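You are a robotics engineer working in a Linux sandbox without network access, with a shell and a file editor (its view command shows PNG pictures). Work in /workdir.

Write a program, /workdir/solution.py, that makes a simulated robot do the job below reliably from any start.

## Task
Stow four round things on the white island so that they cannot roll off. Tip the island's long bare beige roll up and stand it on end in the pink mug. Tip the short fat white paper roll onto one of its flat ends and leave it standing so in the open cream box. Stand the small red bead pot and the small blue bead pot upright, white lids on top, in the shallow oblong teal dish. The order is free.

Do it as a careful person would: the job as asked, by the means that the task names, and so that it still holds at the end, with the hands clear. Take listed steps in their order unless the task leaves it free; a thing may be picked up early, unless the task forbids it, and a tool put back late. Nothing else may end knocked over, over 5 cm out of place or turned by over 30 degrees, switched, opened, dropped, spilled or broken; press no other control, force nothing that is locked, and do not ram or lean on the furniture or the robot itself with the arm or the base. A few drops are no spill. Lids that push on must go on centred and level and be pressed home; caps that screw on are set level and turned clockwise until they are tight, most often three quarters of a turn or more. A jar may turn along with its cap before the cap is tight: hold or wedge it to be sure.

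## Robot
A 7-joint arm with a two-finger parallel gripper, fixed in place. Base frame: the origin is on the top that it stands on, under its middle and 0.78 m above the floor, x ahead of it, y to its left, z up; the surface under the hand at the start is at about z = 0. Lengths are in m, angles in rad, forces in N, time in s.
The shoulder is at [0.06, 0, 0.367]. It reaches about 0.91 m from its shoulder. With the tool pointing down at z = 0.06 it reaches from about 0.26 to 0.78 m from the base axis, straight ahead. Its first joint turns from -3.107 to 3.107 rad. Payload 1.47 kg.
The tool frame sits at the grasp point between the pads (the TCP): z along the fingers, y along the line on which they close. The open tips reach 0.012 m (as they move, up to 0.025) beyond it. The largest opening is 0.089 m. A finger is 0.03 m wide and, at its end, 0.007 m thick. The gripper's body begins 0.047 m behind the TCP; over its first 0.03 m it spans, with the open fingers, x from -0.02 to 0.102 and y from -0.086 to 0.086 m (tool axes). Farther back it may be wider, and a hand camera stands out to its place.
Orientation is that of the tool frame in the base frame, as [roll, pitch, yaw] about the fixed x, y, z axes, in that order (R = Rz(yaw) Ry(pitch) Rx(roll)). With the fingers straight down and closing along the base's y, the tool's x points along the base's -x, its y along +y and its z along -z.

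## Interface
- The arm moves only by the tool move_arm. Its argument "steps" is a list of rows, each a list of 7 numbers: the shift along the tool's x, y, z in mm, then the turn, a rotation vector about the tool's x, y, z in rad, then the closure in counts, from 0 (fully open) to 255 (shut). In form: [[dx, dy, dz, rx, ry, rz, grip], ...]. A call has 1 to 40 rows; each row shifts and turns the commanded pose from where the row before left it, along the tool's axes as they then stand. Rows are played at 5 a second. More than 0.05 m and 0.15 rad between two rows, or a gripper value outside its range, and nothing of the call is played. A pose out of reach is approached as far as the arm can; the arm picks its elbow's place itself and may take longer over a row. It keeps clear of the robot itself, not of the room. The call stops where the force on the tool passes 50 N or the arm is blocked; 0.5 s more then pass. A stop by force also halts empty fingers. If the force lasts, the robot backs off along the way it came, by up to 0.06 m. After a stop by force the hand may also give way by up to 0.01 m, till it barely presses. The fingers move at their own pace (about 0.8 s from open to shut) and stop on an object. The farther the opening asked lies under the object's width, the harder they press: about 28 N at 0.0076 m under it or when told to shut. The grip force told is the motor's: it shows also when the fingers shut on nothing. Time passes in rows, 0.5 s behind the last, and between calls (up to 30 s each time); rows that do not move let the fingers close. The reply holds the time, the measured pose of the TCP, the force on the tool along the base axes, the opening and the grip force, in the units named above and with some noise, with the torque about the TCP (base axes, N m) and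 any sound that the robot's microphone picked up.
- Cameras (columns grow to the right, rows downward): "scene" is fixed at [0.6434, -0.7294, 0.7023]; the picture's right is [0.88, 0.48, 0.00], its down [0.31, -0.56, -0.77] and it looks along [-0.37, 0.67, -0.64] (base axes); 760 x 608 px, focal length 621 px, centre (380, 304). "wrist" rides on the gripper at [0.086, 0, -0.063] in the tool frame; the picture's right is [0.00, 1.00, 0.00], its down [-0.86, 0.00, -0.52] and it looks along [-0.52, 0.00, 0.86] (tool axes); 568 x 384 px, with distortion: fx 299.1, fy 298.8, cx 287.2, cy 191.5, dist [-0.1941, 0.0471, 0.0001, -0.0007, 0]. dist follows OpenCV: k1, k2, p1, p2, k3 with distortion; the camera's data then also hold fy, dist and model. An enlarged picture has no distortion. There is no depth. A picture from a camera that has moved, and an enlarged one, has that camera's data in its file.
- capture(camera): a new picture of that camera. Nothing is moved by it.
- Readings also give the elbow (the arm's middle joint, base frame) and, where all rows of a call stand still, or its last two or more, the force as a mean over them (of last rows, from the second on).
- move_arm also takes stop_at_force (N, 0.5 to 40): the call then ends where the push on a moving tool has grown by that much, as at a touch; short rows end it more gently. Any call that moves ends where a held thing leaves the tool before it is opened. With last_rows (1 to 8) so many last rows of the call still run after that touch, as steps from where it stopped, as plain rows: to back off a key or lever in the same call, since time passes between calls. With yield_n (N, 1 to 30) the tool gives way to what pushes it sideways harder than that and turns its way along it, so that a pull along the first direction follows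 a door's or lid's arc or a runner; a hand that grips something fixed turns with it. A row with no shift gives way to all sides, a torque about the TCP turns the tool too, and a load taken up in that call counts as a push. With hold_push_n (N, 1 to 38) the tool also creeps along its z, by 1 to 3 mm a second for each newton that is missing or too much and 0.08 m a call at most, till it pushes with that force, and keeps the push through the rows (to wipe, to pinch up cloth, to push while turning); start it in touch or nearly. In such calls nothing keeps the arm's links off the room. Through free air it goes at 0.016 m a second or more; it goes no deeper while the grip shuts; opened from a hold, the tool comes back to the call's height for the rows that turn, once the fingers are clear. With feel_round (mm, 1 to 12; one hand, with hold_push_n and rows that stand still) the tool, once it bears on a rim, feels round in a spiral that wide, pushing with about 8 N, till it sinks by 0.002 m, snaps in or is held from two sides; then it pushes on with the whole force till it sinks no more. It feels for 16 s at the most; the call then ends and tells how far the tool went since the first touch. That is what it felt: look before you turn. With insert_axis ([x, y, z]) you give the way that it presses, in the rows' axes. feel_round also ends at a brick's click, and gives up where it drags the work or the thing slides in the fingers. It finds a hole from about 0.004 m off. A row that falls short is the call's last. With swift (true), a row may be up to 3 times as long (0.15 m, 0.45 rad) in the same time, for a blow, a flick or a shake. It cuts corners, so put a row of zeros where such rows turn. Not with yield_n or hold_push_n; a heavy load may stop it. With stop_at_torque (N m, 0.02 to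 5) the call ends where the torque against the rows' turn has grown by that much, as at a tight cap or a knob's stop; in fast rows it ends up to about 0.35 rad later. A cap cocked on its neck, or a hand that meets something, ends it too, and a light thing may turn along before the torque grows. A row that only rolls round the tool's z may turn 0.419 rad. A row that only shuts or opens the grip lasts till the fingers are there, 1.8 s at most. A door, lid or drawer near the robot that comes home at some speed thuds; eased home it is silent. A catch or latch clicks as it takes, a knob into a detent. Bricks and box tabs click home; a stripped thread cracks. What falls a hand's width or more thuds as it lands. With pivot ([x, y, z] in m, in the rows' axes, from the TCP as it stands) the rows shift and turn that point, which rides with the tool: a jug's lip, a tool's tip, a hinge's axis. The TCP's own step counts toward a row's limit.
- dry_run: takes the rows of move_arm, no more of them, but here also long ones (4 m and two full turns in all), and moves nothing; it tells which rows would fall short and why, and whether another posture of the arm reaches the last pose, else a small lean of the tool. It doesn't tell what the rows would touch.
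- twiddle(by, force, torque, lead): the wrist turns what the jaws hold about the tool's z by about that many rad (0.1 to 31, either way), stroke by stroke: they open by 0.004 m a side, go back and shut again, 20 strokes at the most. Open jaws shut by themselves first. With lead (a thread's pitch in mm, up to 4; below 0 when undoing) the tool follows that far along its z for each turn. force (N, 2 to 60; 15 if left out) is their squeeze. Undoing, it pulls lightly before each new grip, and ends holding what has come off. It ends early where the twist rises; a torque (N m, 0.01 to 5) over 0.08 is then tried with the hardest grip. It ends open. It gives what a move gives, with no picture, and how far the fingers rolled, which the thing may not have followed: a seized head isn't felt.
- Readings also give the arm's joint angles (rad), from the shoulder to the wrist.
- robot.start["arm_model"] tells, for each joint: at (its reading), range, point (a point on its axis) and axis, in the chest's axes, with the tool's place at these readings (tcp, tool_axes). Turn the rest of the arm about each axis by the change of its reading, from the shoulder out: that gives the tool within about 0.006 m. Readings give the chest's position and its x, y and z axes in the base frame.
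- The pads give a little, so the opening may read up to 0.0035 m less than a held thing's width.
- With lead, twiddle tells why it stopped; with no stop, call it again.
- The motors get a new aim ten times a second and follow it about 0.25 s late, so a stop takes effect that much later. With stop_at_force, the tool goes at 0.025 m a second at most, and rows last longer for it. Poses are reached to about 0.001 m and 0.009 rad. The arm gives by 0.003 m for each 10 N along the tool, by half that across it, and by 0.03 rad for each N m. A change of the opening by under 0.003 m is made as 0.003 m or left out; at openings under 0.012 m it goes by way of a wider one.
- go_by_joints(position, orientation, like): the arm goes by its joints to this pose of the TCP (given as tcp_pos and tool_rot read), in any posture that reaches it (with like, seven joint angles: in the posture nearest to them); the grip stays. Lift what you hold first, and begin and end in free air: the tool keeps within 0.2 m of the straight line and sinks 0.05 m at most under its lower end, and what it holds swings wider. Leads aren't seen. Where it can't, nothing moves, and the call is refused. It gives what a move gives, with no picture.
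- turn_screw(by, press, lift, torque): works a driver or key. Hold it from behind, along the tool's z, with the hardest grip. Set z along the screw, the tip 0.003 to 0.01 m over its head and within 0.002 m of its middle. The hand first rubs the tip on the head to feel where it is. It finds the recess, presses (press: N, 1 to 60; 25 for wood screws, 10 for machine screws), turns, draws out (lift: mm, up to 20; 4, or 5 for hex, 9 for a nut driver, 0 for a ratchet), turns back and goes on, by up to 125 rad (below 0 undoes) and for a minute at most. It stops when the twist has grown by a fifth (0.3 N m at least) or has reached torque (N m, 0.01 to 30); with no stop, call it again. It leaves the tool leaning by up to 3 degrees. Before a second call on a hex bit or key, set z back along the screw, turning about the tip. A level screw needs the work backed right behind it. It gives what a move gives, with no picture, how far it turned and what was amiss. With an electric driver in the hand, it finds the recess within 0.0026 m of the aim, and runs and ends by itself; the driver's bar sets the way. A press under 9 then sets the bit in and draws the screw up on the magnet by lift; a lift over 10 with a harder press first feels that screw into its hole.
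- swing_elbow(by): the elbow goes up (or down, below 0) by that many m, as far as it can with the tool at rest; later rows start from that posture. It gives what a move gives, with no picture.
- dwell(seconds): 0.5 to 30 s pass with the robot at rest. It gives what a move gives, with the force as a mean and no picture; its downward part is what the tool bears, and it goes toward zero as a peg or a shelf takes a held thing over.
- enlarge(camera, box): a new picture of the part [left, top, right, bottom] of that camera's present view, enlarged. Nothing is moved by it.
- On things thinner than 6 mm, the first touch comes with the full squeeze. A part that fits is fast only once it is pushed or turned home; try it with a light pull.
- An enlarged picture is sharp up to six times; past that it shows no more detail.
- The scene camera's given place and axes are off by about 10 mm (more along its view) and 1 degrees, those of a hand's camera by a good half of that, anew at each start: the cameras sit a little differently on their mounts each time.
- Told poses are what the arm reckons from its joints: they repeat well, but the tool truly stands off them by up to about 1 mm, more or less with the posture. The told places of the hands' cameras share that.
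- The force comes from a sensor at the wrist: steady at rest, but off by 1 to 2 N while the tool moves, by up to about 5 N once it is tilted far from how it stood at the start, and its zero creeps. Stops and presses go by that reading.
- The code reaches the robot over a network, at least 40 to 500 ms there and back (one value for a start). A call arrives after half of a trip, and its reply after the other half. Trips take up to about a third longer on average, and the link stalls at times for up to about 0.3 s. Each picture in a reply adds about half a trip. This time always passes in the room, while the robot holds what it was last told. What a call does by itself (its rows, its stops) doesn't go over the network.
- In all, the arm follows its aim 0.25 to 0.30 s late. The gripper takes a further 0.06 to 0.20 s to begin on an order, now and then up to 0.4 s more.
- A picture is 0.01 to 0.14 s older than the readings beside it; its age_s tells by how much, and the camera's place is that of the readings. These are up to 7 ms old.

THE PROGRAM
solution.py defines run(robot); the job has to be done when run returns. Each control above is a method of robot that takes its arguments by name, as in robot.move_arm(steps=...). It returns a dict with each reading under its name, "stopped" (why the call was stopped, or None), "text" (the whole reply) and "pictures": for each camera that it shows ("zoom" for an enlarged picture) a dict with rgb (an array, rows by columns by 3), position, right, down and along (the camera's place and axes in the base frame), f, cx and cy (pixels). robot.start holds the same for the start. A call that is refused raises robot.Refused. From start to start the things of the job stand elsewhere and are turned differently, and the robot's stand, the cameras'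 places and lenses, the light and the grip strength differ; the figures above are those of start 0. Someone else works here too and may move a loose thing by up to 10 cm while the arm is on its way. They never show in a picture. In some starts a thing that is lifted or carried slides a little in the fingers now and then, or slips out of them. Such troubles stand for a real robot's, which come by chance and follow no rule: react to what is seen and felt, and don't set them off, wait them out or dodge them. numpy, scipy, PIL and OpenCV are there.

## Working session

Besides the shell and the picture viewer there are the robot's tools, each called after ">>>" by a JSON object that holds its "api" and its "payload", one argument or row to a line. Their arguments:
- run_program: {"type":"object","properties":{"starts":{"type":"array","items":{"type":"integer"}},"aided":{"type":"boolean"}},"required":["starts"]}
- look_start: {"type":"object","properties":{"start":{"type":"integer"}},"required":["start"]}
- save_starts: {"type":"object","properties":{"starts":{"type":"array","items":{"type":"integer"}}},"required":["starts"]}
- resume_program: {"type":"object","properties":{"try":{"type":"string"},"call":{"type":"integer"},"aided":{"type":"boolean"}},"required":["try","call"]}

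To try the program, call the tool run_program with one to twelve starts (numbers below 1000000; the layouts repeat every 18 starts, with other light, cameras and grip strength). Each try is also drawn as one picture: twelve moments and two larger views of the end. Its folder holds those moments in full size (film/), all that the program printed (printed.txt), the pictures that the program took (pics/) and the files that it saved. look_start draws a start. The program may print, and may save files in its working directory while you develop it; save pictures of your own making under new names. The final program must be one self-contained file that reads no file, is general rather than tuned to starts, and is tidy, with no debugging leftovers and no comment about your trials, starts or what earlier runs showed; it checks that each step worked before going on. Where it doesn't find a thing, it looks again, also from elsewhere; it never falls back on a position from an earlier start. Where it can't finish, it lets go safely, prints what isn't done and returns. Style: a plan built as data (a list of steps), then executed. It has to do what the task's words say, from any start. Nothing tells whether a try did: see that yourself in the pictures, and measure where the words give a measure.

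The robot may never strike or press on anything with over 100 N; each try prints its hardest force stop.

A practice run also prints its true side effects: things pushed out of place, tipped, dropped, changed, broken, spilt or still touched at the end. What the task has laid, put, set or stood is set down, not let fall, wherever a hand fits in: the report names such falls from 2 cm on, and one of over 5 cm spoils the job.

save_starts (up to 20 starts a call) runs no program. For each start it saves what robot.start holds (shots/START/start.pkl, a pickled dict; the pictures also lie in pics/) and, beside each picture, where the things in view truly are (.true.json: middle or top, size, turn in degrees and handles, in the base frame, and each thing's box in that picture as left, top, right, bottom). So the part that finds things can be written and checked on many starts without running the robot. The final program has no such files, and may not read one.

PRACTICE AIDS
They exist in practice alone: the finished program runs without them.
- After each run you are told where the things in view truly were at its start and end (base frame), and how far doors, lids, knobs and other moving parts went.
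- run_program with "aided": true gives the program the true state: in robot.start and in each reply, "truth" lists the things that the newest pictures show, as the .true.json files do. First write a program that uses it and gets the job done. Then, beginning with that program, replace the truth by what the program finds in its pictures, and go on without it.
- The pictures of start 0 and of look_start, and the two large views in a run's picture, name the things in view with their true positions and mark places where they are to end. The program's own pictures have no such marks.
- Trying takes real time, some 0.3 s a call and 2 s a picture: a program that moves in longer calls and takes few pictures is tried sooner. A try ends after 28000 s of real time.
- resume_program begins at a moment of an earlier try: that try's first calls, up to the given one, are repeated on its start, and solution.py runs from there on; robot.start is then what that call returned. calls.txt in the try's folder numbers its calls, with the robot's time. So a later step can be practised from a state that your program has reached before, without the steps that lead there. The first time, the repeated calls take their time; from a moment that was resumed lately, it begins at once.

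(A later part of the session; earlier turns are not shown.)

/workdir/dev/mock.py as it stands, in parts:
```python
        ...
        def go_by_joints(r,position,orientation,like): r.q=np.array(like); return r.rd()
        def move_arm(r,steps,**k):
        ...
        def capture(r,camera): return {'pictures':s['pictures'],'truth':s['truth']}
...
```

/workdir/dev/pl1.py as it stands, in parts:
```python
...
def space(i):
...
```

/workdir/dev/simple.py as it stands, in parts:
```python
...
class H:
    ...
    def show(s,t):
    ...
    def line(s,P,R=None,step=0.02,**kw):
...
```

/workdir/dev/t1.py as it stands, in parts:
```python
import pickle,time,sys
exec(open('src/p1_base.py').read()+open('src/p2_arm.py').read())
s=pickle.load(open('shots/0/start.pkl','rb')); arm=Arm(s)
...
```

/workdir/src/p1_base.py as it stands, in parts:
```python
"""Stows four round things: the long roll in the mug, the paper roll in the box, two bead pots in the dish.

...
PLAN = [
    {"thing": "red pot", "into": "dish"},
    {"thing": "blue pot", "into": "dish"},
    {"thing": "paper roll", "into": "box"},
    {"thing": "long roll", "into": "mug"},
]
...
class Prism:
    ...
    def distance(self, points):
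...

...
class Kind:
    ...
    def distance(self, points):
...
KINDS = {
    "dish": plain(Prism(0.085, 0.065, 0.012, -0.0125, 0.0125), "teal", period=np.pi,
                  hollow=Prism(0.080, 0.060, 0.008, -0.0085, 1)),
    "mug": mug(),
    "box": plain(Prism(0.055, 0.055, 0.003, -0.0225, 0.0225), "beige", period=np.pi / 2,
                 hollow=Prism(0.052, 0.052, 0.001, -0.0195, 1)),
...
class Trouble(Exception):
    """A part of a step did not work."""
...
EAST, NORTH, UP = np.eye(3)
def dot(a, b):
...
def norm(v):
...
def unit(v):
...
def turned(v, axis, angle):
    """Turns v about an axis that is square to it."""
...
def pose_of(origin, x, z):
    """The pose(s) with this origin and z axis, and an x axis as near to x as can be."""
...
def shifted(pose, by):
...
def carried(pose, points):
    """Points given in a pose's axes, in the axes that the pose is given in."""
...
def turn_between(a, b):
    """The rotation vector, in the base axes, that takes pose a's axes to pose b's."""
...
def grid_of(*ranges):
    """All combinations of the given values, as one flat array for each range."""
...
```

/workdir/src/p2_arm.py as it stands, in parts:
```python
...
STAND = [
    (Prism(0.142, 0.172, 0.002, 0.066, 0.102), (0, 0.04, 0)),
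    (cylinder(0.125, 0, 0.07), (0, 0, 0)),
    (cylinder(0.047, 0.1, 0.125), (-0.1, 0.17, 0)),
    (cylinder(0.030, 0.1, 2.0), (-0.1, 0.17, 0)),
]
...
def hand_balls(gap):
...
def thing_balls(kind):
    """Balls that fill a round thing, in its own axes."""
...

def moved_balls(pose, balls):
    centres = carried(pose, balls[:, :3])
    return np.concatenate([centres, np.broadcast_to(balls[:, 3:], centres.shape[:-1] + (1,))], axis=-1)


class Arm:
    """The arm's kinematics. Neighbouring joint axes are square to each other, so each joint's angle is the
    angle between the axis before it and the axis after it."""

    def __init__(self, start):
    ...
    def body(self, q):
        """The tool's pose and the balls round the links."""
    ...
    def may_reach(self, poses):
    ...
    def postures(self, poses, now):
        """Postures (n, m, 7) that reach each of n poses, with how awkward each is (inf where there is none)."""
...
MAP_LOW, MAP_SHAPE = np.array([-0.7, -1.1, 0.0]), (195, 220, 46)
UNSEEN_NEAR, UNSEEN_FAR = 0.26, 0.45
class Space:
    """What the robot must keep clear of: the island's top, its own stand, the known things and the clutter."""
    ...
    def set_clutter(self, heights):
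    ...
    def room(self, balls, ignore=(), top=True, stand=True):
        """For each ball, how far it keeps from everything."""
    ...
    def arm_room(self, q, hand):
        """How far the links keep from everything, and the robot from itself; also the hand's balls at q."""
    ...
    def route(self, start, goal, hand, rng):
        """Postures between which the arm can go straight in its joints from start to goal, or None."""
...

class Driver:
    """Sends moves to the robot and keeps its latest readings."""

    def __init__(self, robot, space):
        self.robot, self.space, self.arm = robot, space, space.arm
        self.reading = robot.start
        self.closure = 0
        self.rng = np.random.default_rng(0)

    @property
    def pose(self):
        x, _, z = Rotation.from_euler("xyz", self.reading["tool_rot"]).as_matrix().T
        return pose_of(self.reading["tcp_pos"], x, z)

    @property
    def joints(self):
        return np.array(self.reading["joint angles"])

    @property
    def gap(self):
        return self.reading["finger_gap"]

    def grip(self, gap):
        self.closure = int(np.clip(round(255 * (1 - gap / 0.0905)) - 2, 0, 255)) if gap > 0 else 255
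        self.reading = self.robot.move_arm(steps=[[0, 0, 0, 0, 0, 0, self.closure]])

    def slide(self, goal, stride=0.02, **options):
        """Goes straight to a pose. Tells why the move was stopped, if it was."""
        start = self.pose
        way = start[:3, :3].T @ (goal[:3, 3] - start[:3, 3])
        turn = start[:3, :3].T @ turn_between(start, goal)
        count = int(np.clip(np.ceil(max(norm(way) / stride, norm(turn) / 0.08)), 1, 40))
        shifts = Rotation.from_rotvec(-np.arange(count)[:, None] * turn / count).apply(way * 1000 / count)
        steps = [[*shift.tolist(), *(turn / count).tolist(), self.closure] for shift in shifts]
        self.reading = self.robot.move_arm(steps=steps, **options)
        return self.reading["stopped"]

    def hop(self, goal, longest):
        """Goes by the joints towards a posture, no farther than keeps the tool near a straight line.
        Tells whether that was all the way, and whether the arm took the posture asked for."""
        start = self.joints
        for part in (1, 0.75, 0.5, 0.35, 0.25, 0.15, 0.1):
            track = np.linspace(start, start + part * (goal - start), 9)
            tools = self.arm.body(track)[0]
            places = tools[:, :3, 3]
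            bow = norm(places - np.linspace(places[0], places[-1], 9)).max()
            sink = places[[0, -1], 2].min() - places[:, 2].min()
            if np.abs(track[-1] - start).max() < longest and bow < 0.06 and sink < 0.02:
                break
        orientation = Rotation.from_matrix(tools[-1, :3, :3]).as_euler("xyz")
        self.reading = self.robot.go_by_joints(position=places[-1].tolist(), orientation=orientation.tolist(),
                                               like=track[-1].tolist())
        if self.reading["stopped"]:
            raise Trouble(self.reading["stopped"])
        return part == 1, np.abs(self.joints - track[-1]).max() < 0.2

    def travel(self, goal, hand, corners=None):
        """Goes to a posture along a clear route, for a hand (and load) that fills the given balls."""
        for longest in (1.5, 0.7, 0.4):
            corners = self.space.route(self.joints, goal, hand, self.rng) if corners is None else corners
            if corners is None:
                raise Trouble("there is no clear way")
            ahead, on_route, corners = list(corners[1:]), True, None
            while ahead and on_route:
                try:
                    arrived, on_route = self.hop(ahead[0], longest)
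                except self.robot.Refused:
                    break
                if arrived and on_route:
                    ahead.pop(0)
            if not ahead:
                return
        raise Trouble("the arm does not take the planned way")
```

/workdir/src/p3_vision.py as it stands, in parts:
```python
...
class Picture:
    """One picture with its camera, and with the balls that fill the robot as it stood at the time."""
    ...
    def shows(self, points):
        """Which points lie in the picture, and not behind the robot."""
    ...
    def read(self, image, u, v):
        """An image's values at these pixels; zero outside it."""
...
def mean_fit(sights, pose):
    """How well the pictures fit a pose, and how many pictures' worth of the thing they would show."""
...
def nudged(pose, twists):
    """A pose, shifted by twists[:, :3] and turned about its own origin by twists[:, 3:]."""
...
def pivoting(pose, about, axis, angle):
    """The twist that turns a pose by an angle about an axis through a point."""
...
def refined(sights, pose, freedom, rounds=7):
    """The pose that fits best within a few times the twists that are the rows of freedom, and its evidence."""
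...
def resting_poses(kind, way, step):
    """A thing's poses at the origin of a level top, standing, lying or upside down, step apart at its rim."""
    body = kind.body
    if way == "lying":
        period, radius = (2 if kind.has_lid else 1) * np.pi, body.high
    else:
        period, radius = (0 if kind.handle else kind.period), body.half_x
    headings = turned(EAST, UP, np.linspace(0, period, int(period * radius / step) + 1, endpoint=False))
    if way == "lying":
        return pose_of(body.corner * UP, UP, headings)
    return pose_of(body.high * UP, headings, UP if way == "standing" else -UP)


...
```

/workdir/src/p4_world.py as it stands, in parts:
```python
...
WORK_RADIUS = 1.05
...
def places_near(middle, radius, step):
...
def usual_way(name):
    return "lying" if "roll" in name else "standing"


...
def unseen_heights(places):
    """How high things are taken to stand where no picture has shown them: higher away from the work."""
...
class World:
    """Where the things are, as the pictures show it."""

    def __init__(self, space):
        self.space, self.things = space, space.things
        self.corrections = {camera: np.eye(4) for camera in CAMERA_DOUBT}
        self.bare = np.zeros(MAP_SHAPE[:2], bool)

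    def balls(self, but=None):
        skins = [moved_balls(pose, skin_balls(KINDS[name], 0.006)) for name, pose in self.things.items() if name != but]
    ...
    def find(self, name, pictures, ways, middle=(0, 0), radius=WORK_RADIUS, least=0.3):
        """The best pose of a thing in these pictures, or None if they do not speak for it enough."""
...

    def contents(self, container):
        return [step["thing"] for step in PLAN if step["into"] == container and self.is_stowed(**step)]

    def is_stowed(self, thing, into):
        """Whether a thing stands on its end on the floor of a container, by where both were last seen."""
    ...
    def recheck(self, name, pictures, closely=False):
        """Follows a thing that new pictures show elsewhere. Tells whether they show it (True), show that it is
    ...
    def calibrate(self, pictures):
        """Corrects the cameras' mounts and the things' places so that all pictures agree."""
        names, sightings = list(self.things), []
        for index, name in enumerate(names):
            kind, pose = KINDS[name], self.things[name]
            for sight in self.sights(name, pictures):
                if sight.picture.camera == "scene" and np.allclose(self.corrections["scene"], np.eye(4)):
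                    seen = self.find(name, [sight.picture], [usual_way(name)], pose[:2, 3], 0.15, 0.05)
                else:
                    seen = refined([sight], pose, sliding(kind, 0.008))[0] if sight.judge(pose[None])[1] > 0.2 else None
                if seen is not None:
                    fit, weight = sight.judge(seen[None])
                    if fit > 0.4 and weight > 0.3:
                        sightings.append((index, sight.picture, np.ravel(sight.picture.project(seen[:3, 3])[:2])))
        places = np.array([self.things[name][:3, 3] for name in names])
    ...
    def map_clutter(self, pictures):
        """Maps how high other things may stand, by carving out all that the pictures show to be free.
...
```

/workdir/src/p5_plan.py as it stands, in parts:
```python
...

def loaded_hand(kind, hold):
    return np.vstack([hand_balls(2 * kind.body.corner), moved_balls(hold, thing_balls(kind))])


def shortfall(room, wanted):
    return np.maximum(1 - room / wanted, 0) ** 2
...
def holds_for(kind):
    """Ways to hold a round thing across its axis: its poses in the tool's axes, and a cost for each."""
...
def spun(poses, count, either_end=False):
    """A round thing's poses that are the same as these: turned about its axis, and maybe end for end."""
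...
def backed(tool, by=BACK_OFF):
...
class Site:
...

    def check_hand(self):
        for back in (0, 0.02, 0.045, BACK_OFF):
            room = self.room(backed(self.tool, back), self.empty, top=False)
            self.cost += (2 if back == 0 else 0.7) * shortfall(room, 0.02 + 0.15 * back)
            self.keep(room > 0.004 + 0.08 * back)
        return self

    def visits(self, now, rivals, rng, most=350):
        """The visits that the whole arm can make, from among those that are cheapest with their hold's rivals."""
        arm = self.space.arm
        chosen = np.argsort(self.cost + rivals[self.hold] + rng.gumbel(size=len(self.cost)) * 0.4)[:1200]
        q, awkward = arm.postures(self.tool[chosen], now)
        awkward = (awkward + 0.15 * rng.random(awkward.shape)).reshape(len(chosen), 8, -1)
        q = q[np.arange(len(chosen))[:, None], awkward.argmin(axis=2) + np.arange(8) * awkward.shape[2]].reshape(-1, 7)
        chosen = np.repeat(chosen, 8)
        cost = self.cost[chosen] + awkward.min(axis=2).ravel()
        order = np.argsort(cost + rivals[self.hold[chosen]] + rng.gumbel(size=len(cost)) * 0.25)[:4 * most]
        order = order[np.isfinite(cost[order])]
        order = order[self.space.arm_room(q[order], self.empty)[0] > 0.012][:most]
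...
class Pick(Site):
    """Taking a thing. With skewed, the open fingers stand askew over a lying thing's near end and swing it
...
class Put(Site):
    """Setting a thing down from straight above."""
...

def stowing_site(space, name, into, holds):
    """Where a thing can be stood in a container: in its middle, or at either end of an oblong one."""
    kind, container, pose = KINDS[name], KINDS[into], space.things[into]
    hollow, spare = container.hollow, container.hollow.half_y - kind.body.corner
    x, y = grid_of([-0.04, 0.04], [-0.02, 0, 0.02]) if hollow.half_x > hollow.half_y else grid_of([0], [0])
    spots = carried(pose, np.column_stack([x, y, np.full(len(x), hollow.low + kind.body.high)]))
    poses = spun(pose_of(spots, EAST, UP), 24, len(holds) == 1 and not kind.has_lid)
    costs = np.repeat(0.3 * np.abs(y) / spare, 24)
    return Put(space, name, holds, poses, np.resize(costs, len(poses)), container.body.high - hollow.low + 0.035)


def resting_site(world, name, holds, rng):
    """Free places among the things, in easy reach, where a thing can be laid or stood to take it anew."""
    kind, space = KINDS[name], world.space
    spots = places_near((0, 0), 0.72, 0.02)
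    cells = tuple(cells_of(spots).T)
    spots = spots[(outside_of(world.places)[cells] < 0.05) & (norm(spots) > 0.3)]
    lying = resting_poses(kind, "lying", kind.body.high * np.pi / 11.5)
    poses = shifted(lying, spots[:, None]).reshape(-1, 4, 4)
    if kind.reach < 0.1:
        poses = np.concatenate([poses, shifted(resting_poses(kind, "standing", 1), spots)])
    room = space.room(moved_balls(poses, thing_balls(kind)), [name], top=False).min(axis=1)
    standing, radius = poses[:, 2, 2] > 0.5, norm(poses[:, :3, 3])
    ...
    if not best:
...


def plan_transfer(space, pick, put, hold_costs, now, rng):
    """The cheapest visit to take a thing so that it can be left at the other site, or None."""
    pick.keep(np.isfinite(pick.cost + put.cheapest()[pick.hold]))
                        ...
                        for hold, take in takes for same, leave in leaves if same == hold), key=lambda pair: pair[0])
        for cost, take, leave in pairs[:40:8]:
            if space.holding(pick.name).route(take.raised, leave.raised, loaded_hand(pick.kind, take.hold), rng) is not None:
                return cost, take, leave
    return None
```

```bash
cd /workdir && python3 - <<'EOF'
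import re
p='src/p2_arm.py'; s=open(p).read()
s=s.replace('''def moved_balls(pose, balls):
    centres = carried(pose, balls[:, :3])
    return np.concatenate([centres, np.broadcast_to(balls[:, 3:], centres.shape[:-1] + (1,))], axis=-1)
''','''def moved_balls(pose, balls):
    centres = carried(pose, balls[:, :3])
    return np.concatenate([centres, np.broadcast_to(balls[:, 3:], centres.shape[:-1] + (1,))], axis=-1)


def loaded_hand(kind, hold):
    """Balls that fill the hand and a thing that has the pose hold in the tool's axes."""
    return np.vstack([hand_balls(2 * kind.body.corner), moved_balls(hold, thing_balls(kind))])
''')
a=s.index('class Driver:')
s=s[:a]+'''class Driver:
    """Sends moves to the robot, and keeps its latest readings and the pose of what it holds."""

    def __init__(self, robot, space):
        self.robot, self.space, self.arm = robot, space, space.arm
        self.reading = robot.start
        self.closure, self.hold = 0, None
        self.rng = np.random.default_rng(0)

    @property
    def pose(self):
        x, _, z = Rotation.from_euler("xyz", self.reading["tool_rot"]).as_matrix().T
        return pose_of(self.reading["tcp_pos"], x, z)

    @property
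    def joints(self):
        return np.array(self.reading["joint angles"])

    @property
    def gap(self):
        return self.reading["finger_gap"]

    @property
    def hand(self):
        return loaded_hand(KINDS[self.space.held], self.hold) if self.space.held else hand_balls(self.gap)

    def note(self, reading):
        """Takes in a reply of the robot. Tells why the move was stopped, if it was."""
        self.reading, name = reading, self.space.held
        if name:
            self.space.things[name] = self.pose @ self.hold
            if self.gap < 2 * KINDS[name].body.corner - 0.012:
                self.space.held = None
                raise Trouble("it has slipped out of the fingers")
        return reading["stopped"]

    def carry(self, name, pose):
        """Takes note that a thing with about this pose is clamped between the pads."""
        hold = np.linalg.inv(self.pose) @ pose
        self.space.held, self.hold = name, pose_of(hold[:3, 3] * [1, 0, 1], NORTH, hold[:3, 2] * [1, 0, 1])
        self.note(self.reading)

    def grip(self, gap):
        """Sets the fingers' opening, which lets go of what they hold. An opening of 0 squeezes."""
        self.closure = int(np.clip(round(255 * (1 - gap / 0.0905)) - 2, 0, 255)) if gap > 0 else 255
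        self.space.held = None
        self.note(self.robot.move_arm(steps=[[0, 0, 0, 0, 0, 0, self.closure]]))

    def wait(self, seconds):
        self.note(self.robot.dwell(seconds=seconds))

    def slide(self, goal, stride=0.02, **options):
        """Goes straight to a pose. Tells why the move was stopped, if it was."""
        start = self.pose
        way = start[:3, :3].T @ (goal[:3, 3] - start[:3, 3])
        turn = start[:3, :3].T @ turn_between(start, goal)
        count = int(np.clip(np.ceil(max(norm(way) / stride, norm(turn) / 0.08)), 1, 40))
        shifts = Rotation.from_rotvec(-np.arange(count)[:, None] * turn / count).apply(way * 1000 / count)
        steps = [[*shift.tolist(), *(turn / count).tolist(), self.closure] for shift in shifts]
        return self.note(self.robot.move_arm(steps=steps, **options))

    def hop(self, goal, longest):
        """Goes by the joints towards a posture, no farther than keeps the tool near a straight line.
        Tells whether that was all the way, and whether the arm took the posture asked for."""
        start = self.joints
        for part in (1, 0.75, 0.5, 0.35, 0.25, 0.15, 0.1):
            track = np.linspace(start, start + part * (goal - start), 9)
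            tools = self.arm.body(track)[0]
            places = tools[:, :3, 3]
            bow = norm(places - np.linspace(places[0], places[-1], 9)).max()
            sink = places[[0, -1], 2].min() - places[:, 2].min()
            if np.abs(track[-1] - start).max() < longest and bow < 0.06 and sink < 0.02:
                break
        orientation = Rotation.from_matrix(tools[-1, :3, :3]).as_euler("xyz")
        stopped = self.note(self.robot.go_by_joints(position=places[-1].tolist(), orientation=orientation.tolist(),
                                                    like=track[-1].tolist()))
        if stopped:
            raise Trouble(stopped)
        return part == 1, np.abs(self.joints - track[-1]).max() < 0.2

    def travel(self, goal):
        """Goes to a posture along a clear route."""
        for longest in (1.5, 0.7, 0.4):
            corners = self.space.route(self.joints, goal, self.hand, self.rng)
            if corners is None:
                continue
            ahead, on_route = list(corners[1:]), True
            while ahead and on_route:
                try:
                    arrived, on_route = self.hop(ahead[0], longest)
                except self.robot.Refused:
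                    break
                if arrived and on_route:
                    ahead.pop(0)
            if not ahead:
                return
        raise Trouble("the arm finds no clear way")

'''
open(p,'w').write(s)
p='src/p5_plan.py'; s=open(p).read()
s=s.replace('''def loaded_hand(kind, hold):
    return np.vstack([hand_balls(2 * kind.body.corner), moved_balls(hold, thing_balls(kind))])


''','')
s=s.replace('''        arm = self.space.arm
        chosen = np.argsort(self.cost + rivals''','''        if not len(self.cost):
            return []
        arm = self.space.arm
        chosen = np.argsort(self.cost + rivals''')
s=s.replace('''    def check_hand(self):''','''    def shun(self, tools):
        """Makes visits dearer that are like some which have failed."""
        for tool in tools:
            self.cost += 2 * np.exp(-norm((self.tool - tool)[:, :3, 3]) / 0.03 - norm((self.tool - tool)[:, :3, 2]) / 0.4)
        return self

    def check_hand(self):''')
a=s.index('def stowing_site'); b=s.index('def resting_site')
s=s[:a]+'''def stowing_spots(space, name, into):
    """Where a thing's middle may be when it stands in a container: in the middle of that, or at either end of
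    an oblong one. Also a cost for each spot."""
    hollow = KINDS[into].hollow
    x, y = grid_of([-0.04, 0.04], [-0.02, 0, 0.02]) if hollow.half_x > hollow.half_y else grid_of([0], [0])
    spots = np.column_stack([x, y, np.full(len(x), hollow.low + KINDS[name].body.high)])
    return carried(space.things[into], spots), 7 * np.abs(y)


def stowing_site(space, name, into, holds):
    spots, costs = stowing_spots(space, name, into)
    poses = spun(pose_of(spots, EAST, UP), 24, len(holds) == 1 and not KINDS[name].has_lid)
    depth = KINDS[into].body.high - KINDS[into].hollow.low
    return Put(space, name, holds, poses, np.resize(np.repeat(costs, 24), len(poses)), depth + 0.035)


'''+s[b:]
s=s.replace('''def plan_transfer(space, pick, put, hold_costs, now, rng):
    """The cheapest visit to take a thing so that it can be left at the other site, or None."""''','''def plan_transfer(space, pick, put, hold_costs, now, rng):
    """The cheapest pair of visits that takes a thing and leaves it at the other site, or None."""''')
s=s.replace('''                return cost, take, leave
    return None''','''                return take, leave
    return None


def plan_leaving(put, now, rng):
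    """The cheapest visit that leaves a thing which is in the hand already, or None."""
    visits = [visit for _, visit in put.check_hand().visits(now, np.zeros(1), rng)]
    for visit in sorted(visits, key=lambda visit: visit.cost + 0.2 * norm(visit.raised - now))[:40:5]:
        if put.space.route(now, visit.raised, loaded_hand(put.kind, visit.hold), rng) is not None:
            return visit
    return None

''')
s=s.replace("for cost, take, leave in pairs[:40:8]","for _, take, leave in pairs[:40:8]")
open(p,'w').write(s)
EOF
cat > src/p6_eyes.py <<'EOF'
# ---------------------------------------------------------------------------------------------- looking

LARGE_THINGS, SMALL_THINGS = ("dish", "box", "mug", "long roll"), ("red pot", "blue pot", "paper roll")
ALL_WAYS = ("standing", "lying", "upside down")
ALBUM_SIZE = 20


class Eyes:
    """Takes pictures, chooses where to take them from, and brings the model of the island up to date."""

    def __init__(self, driver, world):
        self.driver, self.world, self.space, self.rng = driver, world, world.space, driver.rng
        self.album = [self.picture(camera, driver.reading["pictures"][camera]) for camera in ("scene", "wrist")]
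        self.mount = np.linalg.inv(driver.pose) @ self.album[1].told

    def picture(self, camera, data):
        links = self.space.arm.body(self.driver.joints)[1]
        hand = moved_balls(self.driver.pose, hand_balls(self.driver.gap))
        return Picture(camera, data, np.vstack([links, hand]), self.world.corrections)

    def take(self, camera):
        return self.picture(camera, self.driver.robot.capture(camera=camera)["pictures"][camera])

    def look(self):
        return [self.take("scene"), self.take("wrist")]

    def viewpoints(self, aims, earlier, count=800):
        """Postures from which the hand's camera shows these points; those first that add most to earlier pictures."""
        rng, arm, hand = self.rng, self.space.arm, self.driver.hand
        targets = aims[rng.integers(len(aims), size=count)] + rng.normal(size=(count, 3)) * [0.08, 0.08, 0]
        sides, rights = (turned(EAST, UP, rng.uniform(-np.pi, np.pi, count)) for _ in range(2))
        back = turned(UP, sides, rng.uniform(0.1, 0.75, count))
        cameras = pose_of(targets + back * rng.uniform(0.4, 0.6, (count, 1)), rights, -back)
        tools = cameras @ np.linalg.inv(self.mount)
        good = arm.may_reach(tools) & (self.space.room(moved_balls(tools, hand)).min(axis=-1) > 0.07) & (tools[:, 2, 2] < -0.5)
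        cameras, tools = cameras[good], tools[good]
        if not good.any():
            return []
        x, y, depth = np.moveaxis(carried(np.linalg.inv(cameras), aims), -1, 0)
        shown = (np.abs(x) < 0.85 * depth) & (y > -0.55 * depth) & (y < np.where(np.abs(x) < 0.3 * depth, 0.5, 0.15) * depth)
        rays = unit(cameras[:, None, :3, 3] - aims)
        for length in np.arange(0.02, 0.3, 0.02):
            shown &= STAND[0][0].distance(aims + length * rays - STAND[0][1]) > 0.01
        novelty, times = np.full(shown.shape, 0.7), np.ones(len(aims))
        for picture in earlier:
            seen = picture.shows(aims)
            angle = np.arccos(np.clip(dot(rays, unit(picture.pose[:3, 3] - aims)), -1, 1))
            novelty, times = np.where(seen, np.minimum(novelty, angle), novelty), times + seen
        gain = (shown * novelty / times * 0.55 / np.maximum(depth, 0.55)).sum(axis=1)
        q, awkward = arm.postures(tools, self.driver.joints)
        q, score = q[np.arange(len(q)), awkward.argmin(axis=1)], gain / (gain.max() + 1e-9) - 0.5 * awkward.min(axis=1)
        best = [k for k in np.argsort(-score)[:12] if np.isfinite(score[k])]
        return [q[k] for k in best if self.space.arm_room(q[k], hand)[0] > 0.04]

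    def tour(self, aims, count, earlier=()):
        """Pictures of some points from several new sides, and then one of the scene."""
        pictures = []
        for _ in range(count):
            for posture in self.viewpoints(aims, [*earlier, *pictures])[:4]:
                if self.space.route(self.driver.joints, posture, self.driver.hand, self.rng) is not None:
                    self.driver.travel(posture)
                    pictures.append(self.take("wrist"))
                    break
        pictures.append(self.take("scene"))
        self.album = (self.album + pictures)[-ALBUM_SIZE:]
        return pictures

    def survey(self):
        """Finds all things, calibrates the cameras and maps the clutter."""
        world, things = self.world, self.world.things
        glimpses = {name: world.glimpse(name, self.album) for name in KINDS if name != "paper roll"}
        aims = np.array([pose[:3, 3] for pose in glimpses.values() if pose is not None] + [[0.5, 0, 0]])
        self.space.set_clutter(unseen_heights(aims))
        self.driver.slide(shifted(self.driver.pose, max(UNSEEN_NEAR + 0.1 - self.driver.pose[2, 3], 0) * UP))
        for tour in range(4):
            self.tour(aims, 4, self.album)
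            for names in (LARGE_THINGS, SMALL_THINGS):
                for name in names:
                    world.seek(name, [picture for picture in self.album if world.trusts(picture)])
                world.calibrate(self.album)
            missing = [name for name in KINDS if name not in things]
            if tour and not missing:
                break
            aims = np.vstack([world.places, places_near((0.35, 0), 0.55, 0.22)]) if missing else world.places
        world.map_clutter(self.album)

    def remap(self, names):
        """Looks round some things from further sides, and maps the clutter anew."""
        places = np.array([self.world.things[name][:3, 3] for name in names])
        aims = (places[:, None] + turned(0.08 * EAST, UP, np.arange(4) * np.pi / 2)).reshape(-1, 3)
        self.follow(self.tour(aims, 3, self.album))
        self.world.map_clutter(self.album)

    def follow(self, pictures, closely=()):
        """Checks all things against new pictures, and forgets the places of those that are gone."""
        for name in list(self.world.things):
            if name != self.space.held and self.world.recheck(name, pictures, name in closely) is False:
                self.world.lose(name)

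    def hunt(self, name):
        """Looks for a thing that is not where it was: first near that place, then all over."""
        world, pictures = self.world, []
        last = world.last_seen.get(name, 0.5 * EAST) * [1, 1, 0]
        for radius, step, count in ((0.2, 0.13, 2), (0.5, 0.25, 3), (2 * WORK_RADIUS, 0.3, 4)):
            pictures += self.tour(np.vstack([last, places_near(last, radius, step)]), count, pictures)
            pose = world.find(name, pictures, ["standing"] if KINDS[name].hollow else ALL_WAYS, last, radius + 0.1)
            if pose is not None:
                world.things[name] = pose
                pictures += self.tour(pose[None, :3, 3], 2, pictures)
                if world.settle(name, pictures):
                    self.follow(pictures)
                    return
                world.lose(name)
        raise Trouble(f"the {name} is nowhere to be seen")

EOF
cat > src/p7_job.py <<'EOF'
# ---------------------------------------------------------------------------------------------- doing the job

ATTEMPTS, ROUNDS = 5, 3


def brought_along(tool, old, new):
    """A tool's pose, moved as a round thing has moved from one pose to another."""
    turn = np.cross(old[:3, 2], new[:3, 2]) * np.sign(old[:3, 2] @ new[:3, 2])
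    same = nudged(old, np.hstack([new[:3, 3] - old[:3, 3], turn])[None])[0]
    return same @ np.linalg.inv(old) @ tool


class Job:
    """Carries out the steps of the plan."""

    def __init__(self, robot):
        self.space = Space(Arm(robot.start))
        self.world, self.driver = World(self.space), Driver(robot, self.space)
        self.eyes, self.things, self.rng = Eyes(self.driver, self.world), self.space.things, self.driver.rng
        self.failed = []

    @property
    def undone(self):
        return [step for step in PLAN if not self.world.is_stowed(**step)]

    def carry_out(self, thing, into):
        for _ in range(ATTEMPTS):
            try:
                self.locate(thing, into)
                if self.world.is_stowed(thing, into):
                    return
                self.leave(thing, into, self.take(thing, into))
            except (Trouble, self.driver.robot.Refused) as trouble:
                print(f"{thing}: {trouble}")
                self.recover(thing)

    def locate(self, *names):
        for name in names:
            if name not in self.things:
                self.eyes.hunt(name)

    def plan(self, name, into):
        """The visits that take a thing and stow it, or else bring it to where it is easier to take."""
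        holds, costs = holds_for(KINDS[name])
        skews = (False, True) if abs(self.things[name][2, 2]) < 0.3 and KINDS[name].reach > 0.1 else (False,)
        for direct in (True, True, False):
            for skewed in skews:
                pick = Pick(self.space, name, holds, skewed)
                put = stowing_site(self.space, name, into, holds) if direct else resting_site(self.world, name, holds, self.rng)
                visits = plan_transfer(self.space, pick.shun(self.failed), put.shun(self.failed), costs, self.driver.joints, self.rng)
                if visits:
                    return visits[0], visits[1] if direct else None
            if direct:
                self.eyes.remap([name, into])
                self.locate(name, into)
        raise Trouble("the hand finds no way to take it")

    def still_serves(self, visit, tool, name):
        """Whether a visit can be made as planned with the tool at a slightly different pose."""
        near = norm((tool - visit.tool)[:3, 3]) < 0.015 and norm(turn_between(tool, visit.tool)) < 0.1
        return near and self.space.room(moved_balls(backed(tool, np.array([[0], [0.03]])), hand_balls(visit.gap)), [name]).min() > 0.001

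    def take(self, name, into):
        """Takes a thing and lifts it. Returns the visit that is planned for stowing it, if there is one."""
        driver = self.driver
        for _ in range(3):
            visit, leaving = self.plan(name, into)
            planned = self.things[name]
            driver.grip(visit.gap)
            driver.travel(visit.clear)
            self.eyes.follow(self.eyes.look(), closely=[name])
            if name in self.things:
                tool = brought_along(visit.tool, planned, self.things[name])
                if self.still_serves(visit, tool, name):
                    break
            self.locate(name, into)
        else:
            raise Trouble("it is not where it seemed to be")
        driver.slide(backed(tool))
        if driver.slide(tool, 0.005, stop_at_force=5):
            self.withdraw(visit, "the hand has met something on its way in")
        driver.grip(0)
        if not -0.006 < driver.gap - 2 * KINDS[name].body.corner < 0.004:
            self.withdraw(visit, "the fingers have not closed on it")
        driver.carry(name, tool @ visit.hold)
        for shift in visit.lift:
            driver.slide(shifted(tool, shift), 0.008)
        return leaving

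    def withdraw(self, visit, why):
        self.failed.append(visit.tool)
        self.driver.grip(visit.gap)
        self.driver.slide(backed(self.driver.pose), 0.005, stop_at_force=8)
        raise Trouble(why)

    def check_hold(self, pictures):
        """Sees how the held thing sits in the fingers."""
        self.driver.carry(self.space.held, self.world.in_hand(self.space.held, pictures, self.driver.pose))

    def leave(self, name, into, visit=None):
        """Sets the held thing down in a container, or at a free place if that can't be done or none is named."""
        driver, spots = self.driver, None
        self.check_hold(self.eyes.look())
        for _ in range(6):
            if into:
                self.locate(into)
                spots = stowing_spots(self.space, name, into)[0]
            if visit is None or not self.still_serves(visit, self.aim(visit, spots), name):
                holds = driver.hold[None]
                put = stowing_site(self.space, name, into, holds) if into else resting_site(self.world, name, holds, self.rng)
                visit = plan_leaving(put.shun(self.failed), driver.joints, self.rng)
                if visit is None and into:
                    into = spots = None
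                    continue
                if visit is None:
                    break
            driver.travel(visit.raised)
            pictures = self.eyes.look()
            self.check_hold(pictures)
            self.eyes.follow(pictures, closely=[into])
            if into and into not in self.things:
                continue
            tool = self.aim(visit, stowing_spots(self.space, name, into)[0] if into else None)
            if self.still_serves(visit, tool, name) and self.lower(name, visit, tool):
                return self.let_go(name, visit.gap)
        raise Trouble("the hand finds no way to set it down")

    def aim(self, visit, spots):
        """The tool's pose that brings the thing, as it is held now, to the spot nearest to the planned one."""
        thing = visit.thing
        if spots is not None:
            thing = shifted(thing, min(spots - thing[:3, 3], key=norm))
        return thing @ np.linalg.inv(self.driver.hold)

    def lower(self, name, visit, tool):
        """Lowers the held thing till it touches. Tells whether it then stands where it should; else it is lifted again."""
        driver, above = self.driver, shifted(tool, visit.lift[-1])
        driver.slide(above, 0.008)
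        touched = (driver.slide(shifted(tool, 0.012 * UP), 0.005, stop_at_force=4)
                   or driver.slide(shifted(tool, -0.012 * UP), 0.001, stop_at_force=3))
        if touched and abs(self.things[name][2, 3] - visit.thing[2, 3]) > 0.006:
            self.check_hold(self.eyes.look())
        if touched and abs(self.things[name][2, 3] - visit.thing[2, 3]) < 0.009:
            return True
        self.failed.append(visit.tool)
        driver.slide(above, 0.008)
        return False

    def let_go(self, name, gap):
        """Opens the fingers, draws them away and sees how the thing has come to rest."""
        self.driver.grip(gap)
        self.driver.slide(backed(self.driver.pose), 0.005, stop_at_force=8)
        pictures = self.eyes.look()
        if not self.world.settle(name, pictures):
            self.world.lose(name)
        self.eyes.follow(pictures)

    def recover(self, name):
        """Gets the hand empty and clear after a mishap, and sees what has changed."""
        try:
            if self.space.held:
                self.leave(name, None)
            elif self.driver.closure == 255:
                self.world.lose(name)
                self.driver.wait(2)
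        except (Trouble, self.driver.robot.Refused) as trouble:
            print(f"{name}: {trouble}")

    def inspect(self):
        """Looks at everything from above, with the hand clear."""
        self.eyes.follow(self.eyes.tour(self.world.places, 2))


def run(robot):
    job = Job(robot)
    try:
        job.eyes.survey()
        for _ in range(ROUNDS):
            for step in job.undone:
                job.carry_out(**step)
            job.inspect()
            if not job.undone:
                break
    except (Trouble, robot.Refused) as trouble:
        print(f"stopped: {trouble}")
    for step in job.undone:
        print(f"not done: the {step['thing']} does not stand in the {step['into']}")
EOF
python3 - <<'EOF'
p='/workdir/src/p4_world.py'; s=open(p).read()
s=s.replace('''        self.bare = np.zeros(MAP_SHAPE[:2], bool)

''','''        self.bare, self.last_seen = np.zeros(MAP_SHAPE[:2], bool), {}

''',1)
s=s.replace('''    def contents(self, container):''','''    def trusts(self, picture):
        """Whether a picture's camera is known well enough to match it with others."""
        return picture.camera == "wrist" or not np.allclose(self.corrections["scene"], np.eye(4))

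    def glimpse(self, name, pictures):
        """A first guess at a thing's pose, from single pictures."""
        poses = (self.find(name, [picture], [usual_way(name)], least=0.05) for picture in pictures)
        return next((pose for pose in poses if pose is not None), None)

    def seek(self, name, pictures):
        """Searches the pictures for a thing, unless they bear out well where it is thought to be."""
        if name in self.things:
            fit, weight = mean_fit(self.sights(name, pictures), self.things[name])
            if fit > 0.55 and weight > 2:
                return
            self.lose(name)
        pose = self.find(name, pictures, [usual_way(name)], least=0.15)
        if pose is not None:
            self.things[name] = pose

    def lose(self, name):
        if name in self.things:
            self.last_seen[name] = self.things.pop(name)[:3, 3]

    def best_near(self, name, pictures, freedoms):
        """A thing's pose, changed within the first of some ever wider freedoms that lets it fit well; and that fit."""
        sights, old = self.sights(name, pictures), self.things[name]
        best, (most, weight) = old, mean_fit(sights, old)
        for freedom in freedoms if weight > 0.15 else []:
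            pose = refined(sights, old, freedom)[0]
            fit = mean_fit(sights, pose)[0]
            if fit > most + 0.03:
                best, most = pose, fit
            if most > 0.6:
                break
        return best, most if weight > 0.15 else None

    def settle(self, name, pictures):
        """Fits a thing that may rest on others or lean. Tells whether the pictures bear it out."""
        kind = KINDS[name]
        freedom = sliding if kind.hollow else tumbling
        self.things[name], fit = self.best_near(name, pictures, [freedom(kind, by) for by in (0.003, 0.008, 0.2 * kind.reach)])
        return fit is None or fit > 0.3

    def in_hand(self, name, pictures, tool):
        """The pose of a thing that may have slid or swivelled between the pads."""
        x, y, z, tcp = tool[:3].T
        slides = [np.pad(0.003 * x, (0, 3)), np.pad(0.003 * z, (0, 3)), pivoting(self.things[name], tcp, y, 0.04)]
        return self.best_near(name, pictures, [size * np.array(slides) for size in (1, 3, 6)])[0]

    def contents(self, container):''',1)
s=s.replace('''if sight.picture.camera == "scene" and np.allclose(self.corrections["scene"], np.eye(4)):''','''if not self.trusts(sight.picture):''')
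open(p,'w').write(s)
EOF
for f in src/p*.py; do tail -c 60 $f | od -c | tail -3 | head -2; done
```

```text
0000040   (   *   r   a   n   g   e   s   ,       i   n   d   e   x   i
0000060   n   g   =   "   i   j   "   )   ]  \n  \n  \n
0000040   e       a   r   m       f   i   n   d   s       n   o       c
0000060   l   e   a   r       w   a   y   "   )  \n  \n
0000040       k   e   y   =   l   a   m   b   d   a       i   t   e   m
0000060   :       -   i   t   e   m   [   1   ]   )  \n
0000040   (   p   r   o   v   e   n       >       0   )   ,       7   )
0000060   ,       u   n   s   e   e   n   )   )   )  \n
0000040   u   r   n       v   i   s   i   t  \n                   r   e
0000060   t   u   r   n       N   o   n   e  \n  \n  \n
0000040   e   }       i   s       n   o   w   h   e   r   e       t   o
0000060       b   e       s   e   e   n   "   )  \n  \n
0000040   a   n   d       i   n       t   h   e       {   s   t   e   p
0000060   [   '   i   n   t   o   '   ]   }   "   )  \n
```

```bash
cd /workdir && cat > build.py <<'EOF'
import glob,sys
src="\n\n\n".join(open(f).read().strip("\n") for f in sorted(glob.glob('/workdir/src/p*.py')))+"\n"
if len(sys.argv)>1: src+="\n\n"+open('/workdir/dev/tail.py').read()
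open('/workdir/solution.py','w').write(src)
EOF
cat > dev/tail.py <<'EOF'
import pickle as _pk, time as _time, traceback as _tb, sys as _sys, resource as _res
_run = run
def run(robot):
    log = open('log.txt', 'w'); shots = []; J = []; t0 = _time.process_time()
    def say(*a): print(f"{J[0].driver.reading['clock'] if J else 0:6.1f} cpu{_time.process_time()-t0:5.0f}", *a, file=log, flush=True)
    def r3(v): return np.round(np.asarray(v, float), 3).tolist()
    class R:
        start = robot.start; Refused = robot.Refused
        def __getattr__(self, name):
            f = getattr(robot, name)
            def call(**k):
                try: r = f(**k)
                except robot.Refused as e: say('   REFUSED', name, e); raise
                if name == 'capture':
                    j = J[0]; fr = _sys._getframe(); st = []
                    while fr: st.append(fr.f_code.co_name); fr = fr.f_back
                    st = [s for s in st if s in ('survey','remap','hunt','take','leave','lower','let_go','inspect','recover')]
                    shots.append(dict(camera=k['camera'], data=r['pictures'][k['camera']], truth=r.get('truth'), joints=j.driver.joints, pose=j.driver.pose, gap=j.driver.gap,
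                                      things=dict(j.things), held=j.space.held, corr=dict(j.world.corrections), where=st, clock=j.driver.reading['clock']))
                    say('   pic', len(shots) - 1, k['camera'], st[1:])
                else:
                    extra = {a: b for a, b in k.items() if a not in ('steps', 'position', 'orientation', 'like')}
                    say('  ', name, len(k.get('steps', [])), extra, 'tcp', r3(r['tcp_pos']), 'F', r['contact_force'], 'gap', r['finger_gap'], r['stopped'] or '', r.get('sound', ''),
                        '' if name != 'go_by_joints' else f"dq {np.abs(np.array(r['joint angles'])-k['like']).max():.2f}")
                    if 'hear' in r['text'] or 'sound' in r['text']: say('   TEXT', r['text'][-300:].replace('\n', ' | '))
                return r
            return call
    def wrap(cls, name, show):
        f = getattr(cls, name)
        def g(*a, **k):
            before = dict(J[0].things) if J else {}
            try: out = f(*a, **k)
            except Exception as e: say(name, [x for x in a[1:] if isinstance(x, str)], 'RAISED', repr(e)); raise
            s = show(out, before, *a, **k)
            if s: say(name, s)
            return out
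        setattr(cls, name, g)
    def dlt(a, b): return f"d{np.round(1000*(b[:3,3]-a[:3,3])).astype(int).tolist()} a{np.degrees(np.arccos(min(1,abs(a[:3,2]@b[:3,2])))):.1f}"
    def P(p): return None if p is None else f"{r3(p[:3,3])} z{np.round(p[:3,2],2).tolist()}"
    def fit(w, n, pics, p): return 'fit %.2f w%.1f' % mean_fit(w.sights(n, pics), p)
    init = Job.__init__
    def new_init(self, rb): init(self, rb); J.append(self)
    Job.__init__ = new_init
    wrap(World, 'find', lambda o, b, w, n, pics, *a, **k: f"{n} {len(pics)}pics {P(o)} " + (fit(w, n, pics, o) if o is not None else ''))
    wrap(World, 'recheck', lambda o, b, w, n, pics, closely=False: (closely or o is False or w.things[n] is not b[n]) and f"{n} {o} {dlt(b[n], w.things[n])} {fit(w, n, pics, b[n])} -> {fit(w, n, pics, w.things[n])}")
    wrap(World, 'best_near', lambda o, b, w, n, pics, fr: f"{n} {dlt(b[n], o[0])} {fit(w, n, pics, b[n])} -> {o[1]} {P(o[0])}")
    wrap(World, 'map_clutter', lambda o, b, w, pics: (shots.append(dict(camera='map', heights=w.space.heights.copy(), things=dict(w.things), joints=J[0].driver.joints)), ' '.join(f"{n} {r3(p[:2,3])} {fit(w, n, pics, p)};" for n, p in w.things.items()))[1])
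    def V(v): return v and f"cost {v.cost:.1f} tcp {r3(v.tool[:3,3])} z{np.round(v.tool[:3,2],2).tolist()} hold {P(v.hold)}"
    wrap(Job, 'plan', lambda o, b, j, n, i: f"{n}\n      take {V(o[0])}\n      leave {V(o[1])}")
    wrap(Job, 'lower', lambda o, b, j, n, v, t: f"{n} {o} dz {1000*(j.things[n][2,3]-v.thing[2,3]):.1f}")
    wrap(Job, 'carry_out', lambda o, b, j, thing, into: f"{thing} stowed={j.world.is_stowed(thing, into)}")
    try: _run(R())
    except Exception: say(_tb.format_exc()); print(_tb.format_exc()[-600:])
    finally:
        say('END', {n: P(p) for n, p in J[0].things.items()})
        print('end', round(J[0].driver.reading['clock']), 's, cpu', round(_time.process_time() - t0), 'pics', len(shots), 'MB', _res.getrusage(0).ru_maxrss // 1024)
        _pk.dump((robot.start, shots), open('shots.pkl', 'wb'))
EOF
python3 build.py dev && python3 -c "
import ast;ast.parse(open('solution.py').read())" && python3 -m pyflakes solution.py 2>&1 | head; df -h /workdir | tail -1
```

```text
python3.13: No module named pyflakes
/dev/vda        252G  2.0G   80G   3% /
```

>>> {"api": "run_program", "payload": {
  "starts": [0],
  "aided": true
}}

```text
start 0: the program ran to its end; ended at 1678 s after 1019 calls; force stops 0; side effects: none; picture: runs/009_start0/film.png
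truly, at the start (base frame, m): bracelet roll middle [0.277, 0.308, 0.021], turned 155.0 degrees; mug middle [0.469, -0.008, 0.048], turned -132.0 degrees; till roll middle [0.626, -0.004, 0.033], turned -134.0 degrees; small gift box middle [0.513, -0.151, 0.023], turned -71.0 degrees; sealed bead pot middle [0.381, -0.129, 0.032], turned -123.0 degrees; sorting dish middle [0.334, -0.335, 0.013], turned 4.0 degrees; sealed bead pot middle [0.219, -0.245, 0.032], turned 34.0 degrees; silk neckerchief middle [0.158, 0.062, 0.0], its own corners [[0.238, -0.093, 0.001], [0.313, 0.134, 0.001], [0.083, 0.211, 0.001], [0.009, -0.016, 0.001]], 100% lying open; sunglasses middle [0.699, -0.136, 0.024], turned 57.0 degrees
truly, at the end (base frame, m): bracelet roll middle [0.48, 0.005, 0.142], turned 85.0 degrees; mug middle [0.469, -0.008, 0.048], turned -132.0 degrees; till roll middle [0.512, -0.148, 0.044], turned 102.0 degrees; small gift box middle [0.513, -0.151, 0.023], turned -71.0 degrees; sealed bead pot middle [0.285, -0.307, 0.037], turned -24.0 degrees; sorting dish middle [0.334, -0.335, 0.013], turned 4.0 degrees; sealed bead pot middle [0.352, -0.344, 0.037], turned 7.0 degrees
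truly, parts that move: hat stretcher block slides from -22 (shut) to 0 (open) mm: 0 at the start, 0 to 0 on the way, 0 at the end; hat stretcher crank turns from 0 (shut) to 360 (open) degrees: 0 at the start, 0 to 0 on the way, 0 at the end; hat stretcher nut slides from -1 (shut) to 26 (open) mm: 0 at the start, 0 to 0 on the way, 0 at the end
red pot: the hand finds no way to set it down
red pot: the hand finds no way to set it down
red pot: the hand finds no way to set it down
red pot: the hand finds no way to set it down
red pot: the fingers have not closed on it
red pot: the hand finds no way to set it down
red pot: the hand finds no way to set it down
blue pot: the arm finds no clear way
blue pot: the arm finds no clear way
blue pot: the arm finds no clear way
blue pot: the arm finds no clear way
blue pot: the arm finds no clear way
solution.py:1664: UserWarning: Gimbal lock detected. Setting third angle to zero since it is not possible to uniquely determine all angles.
  driver.travel(visit.raised)
red pot: the red pot is nowhere to be seen
red pot: the red pot is nowhere to be seen
red pot: the red pot is nowhere to be seen
red pot: the arm finds no clear way
red pot: the red pot is nowhere to be seen
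red pot: the red pot is nowhere to be seen
red pot: the red pot is nowhere to be seen
not done: the blue pot does not stand in the dish
end 1678 s, cpu 552 pics 400 MB 1523
```

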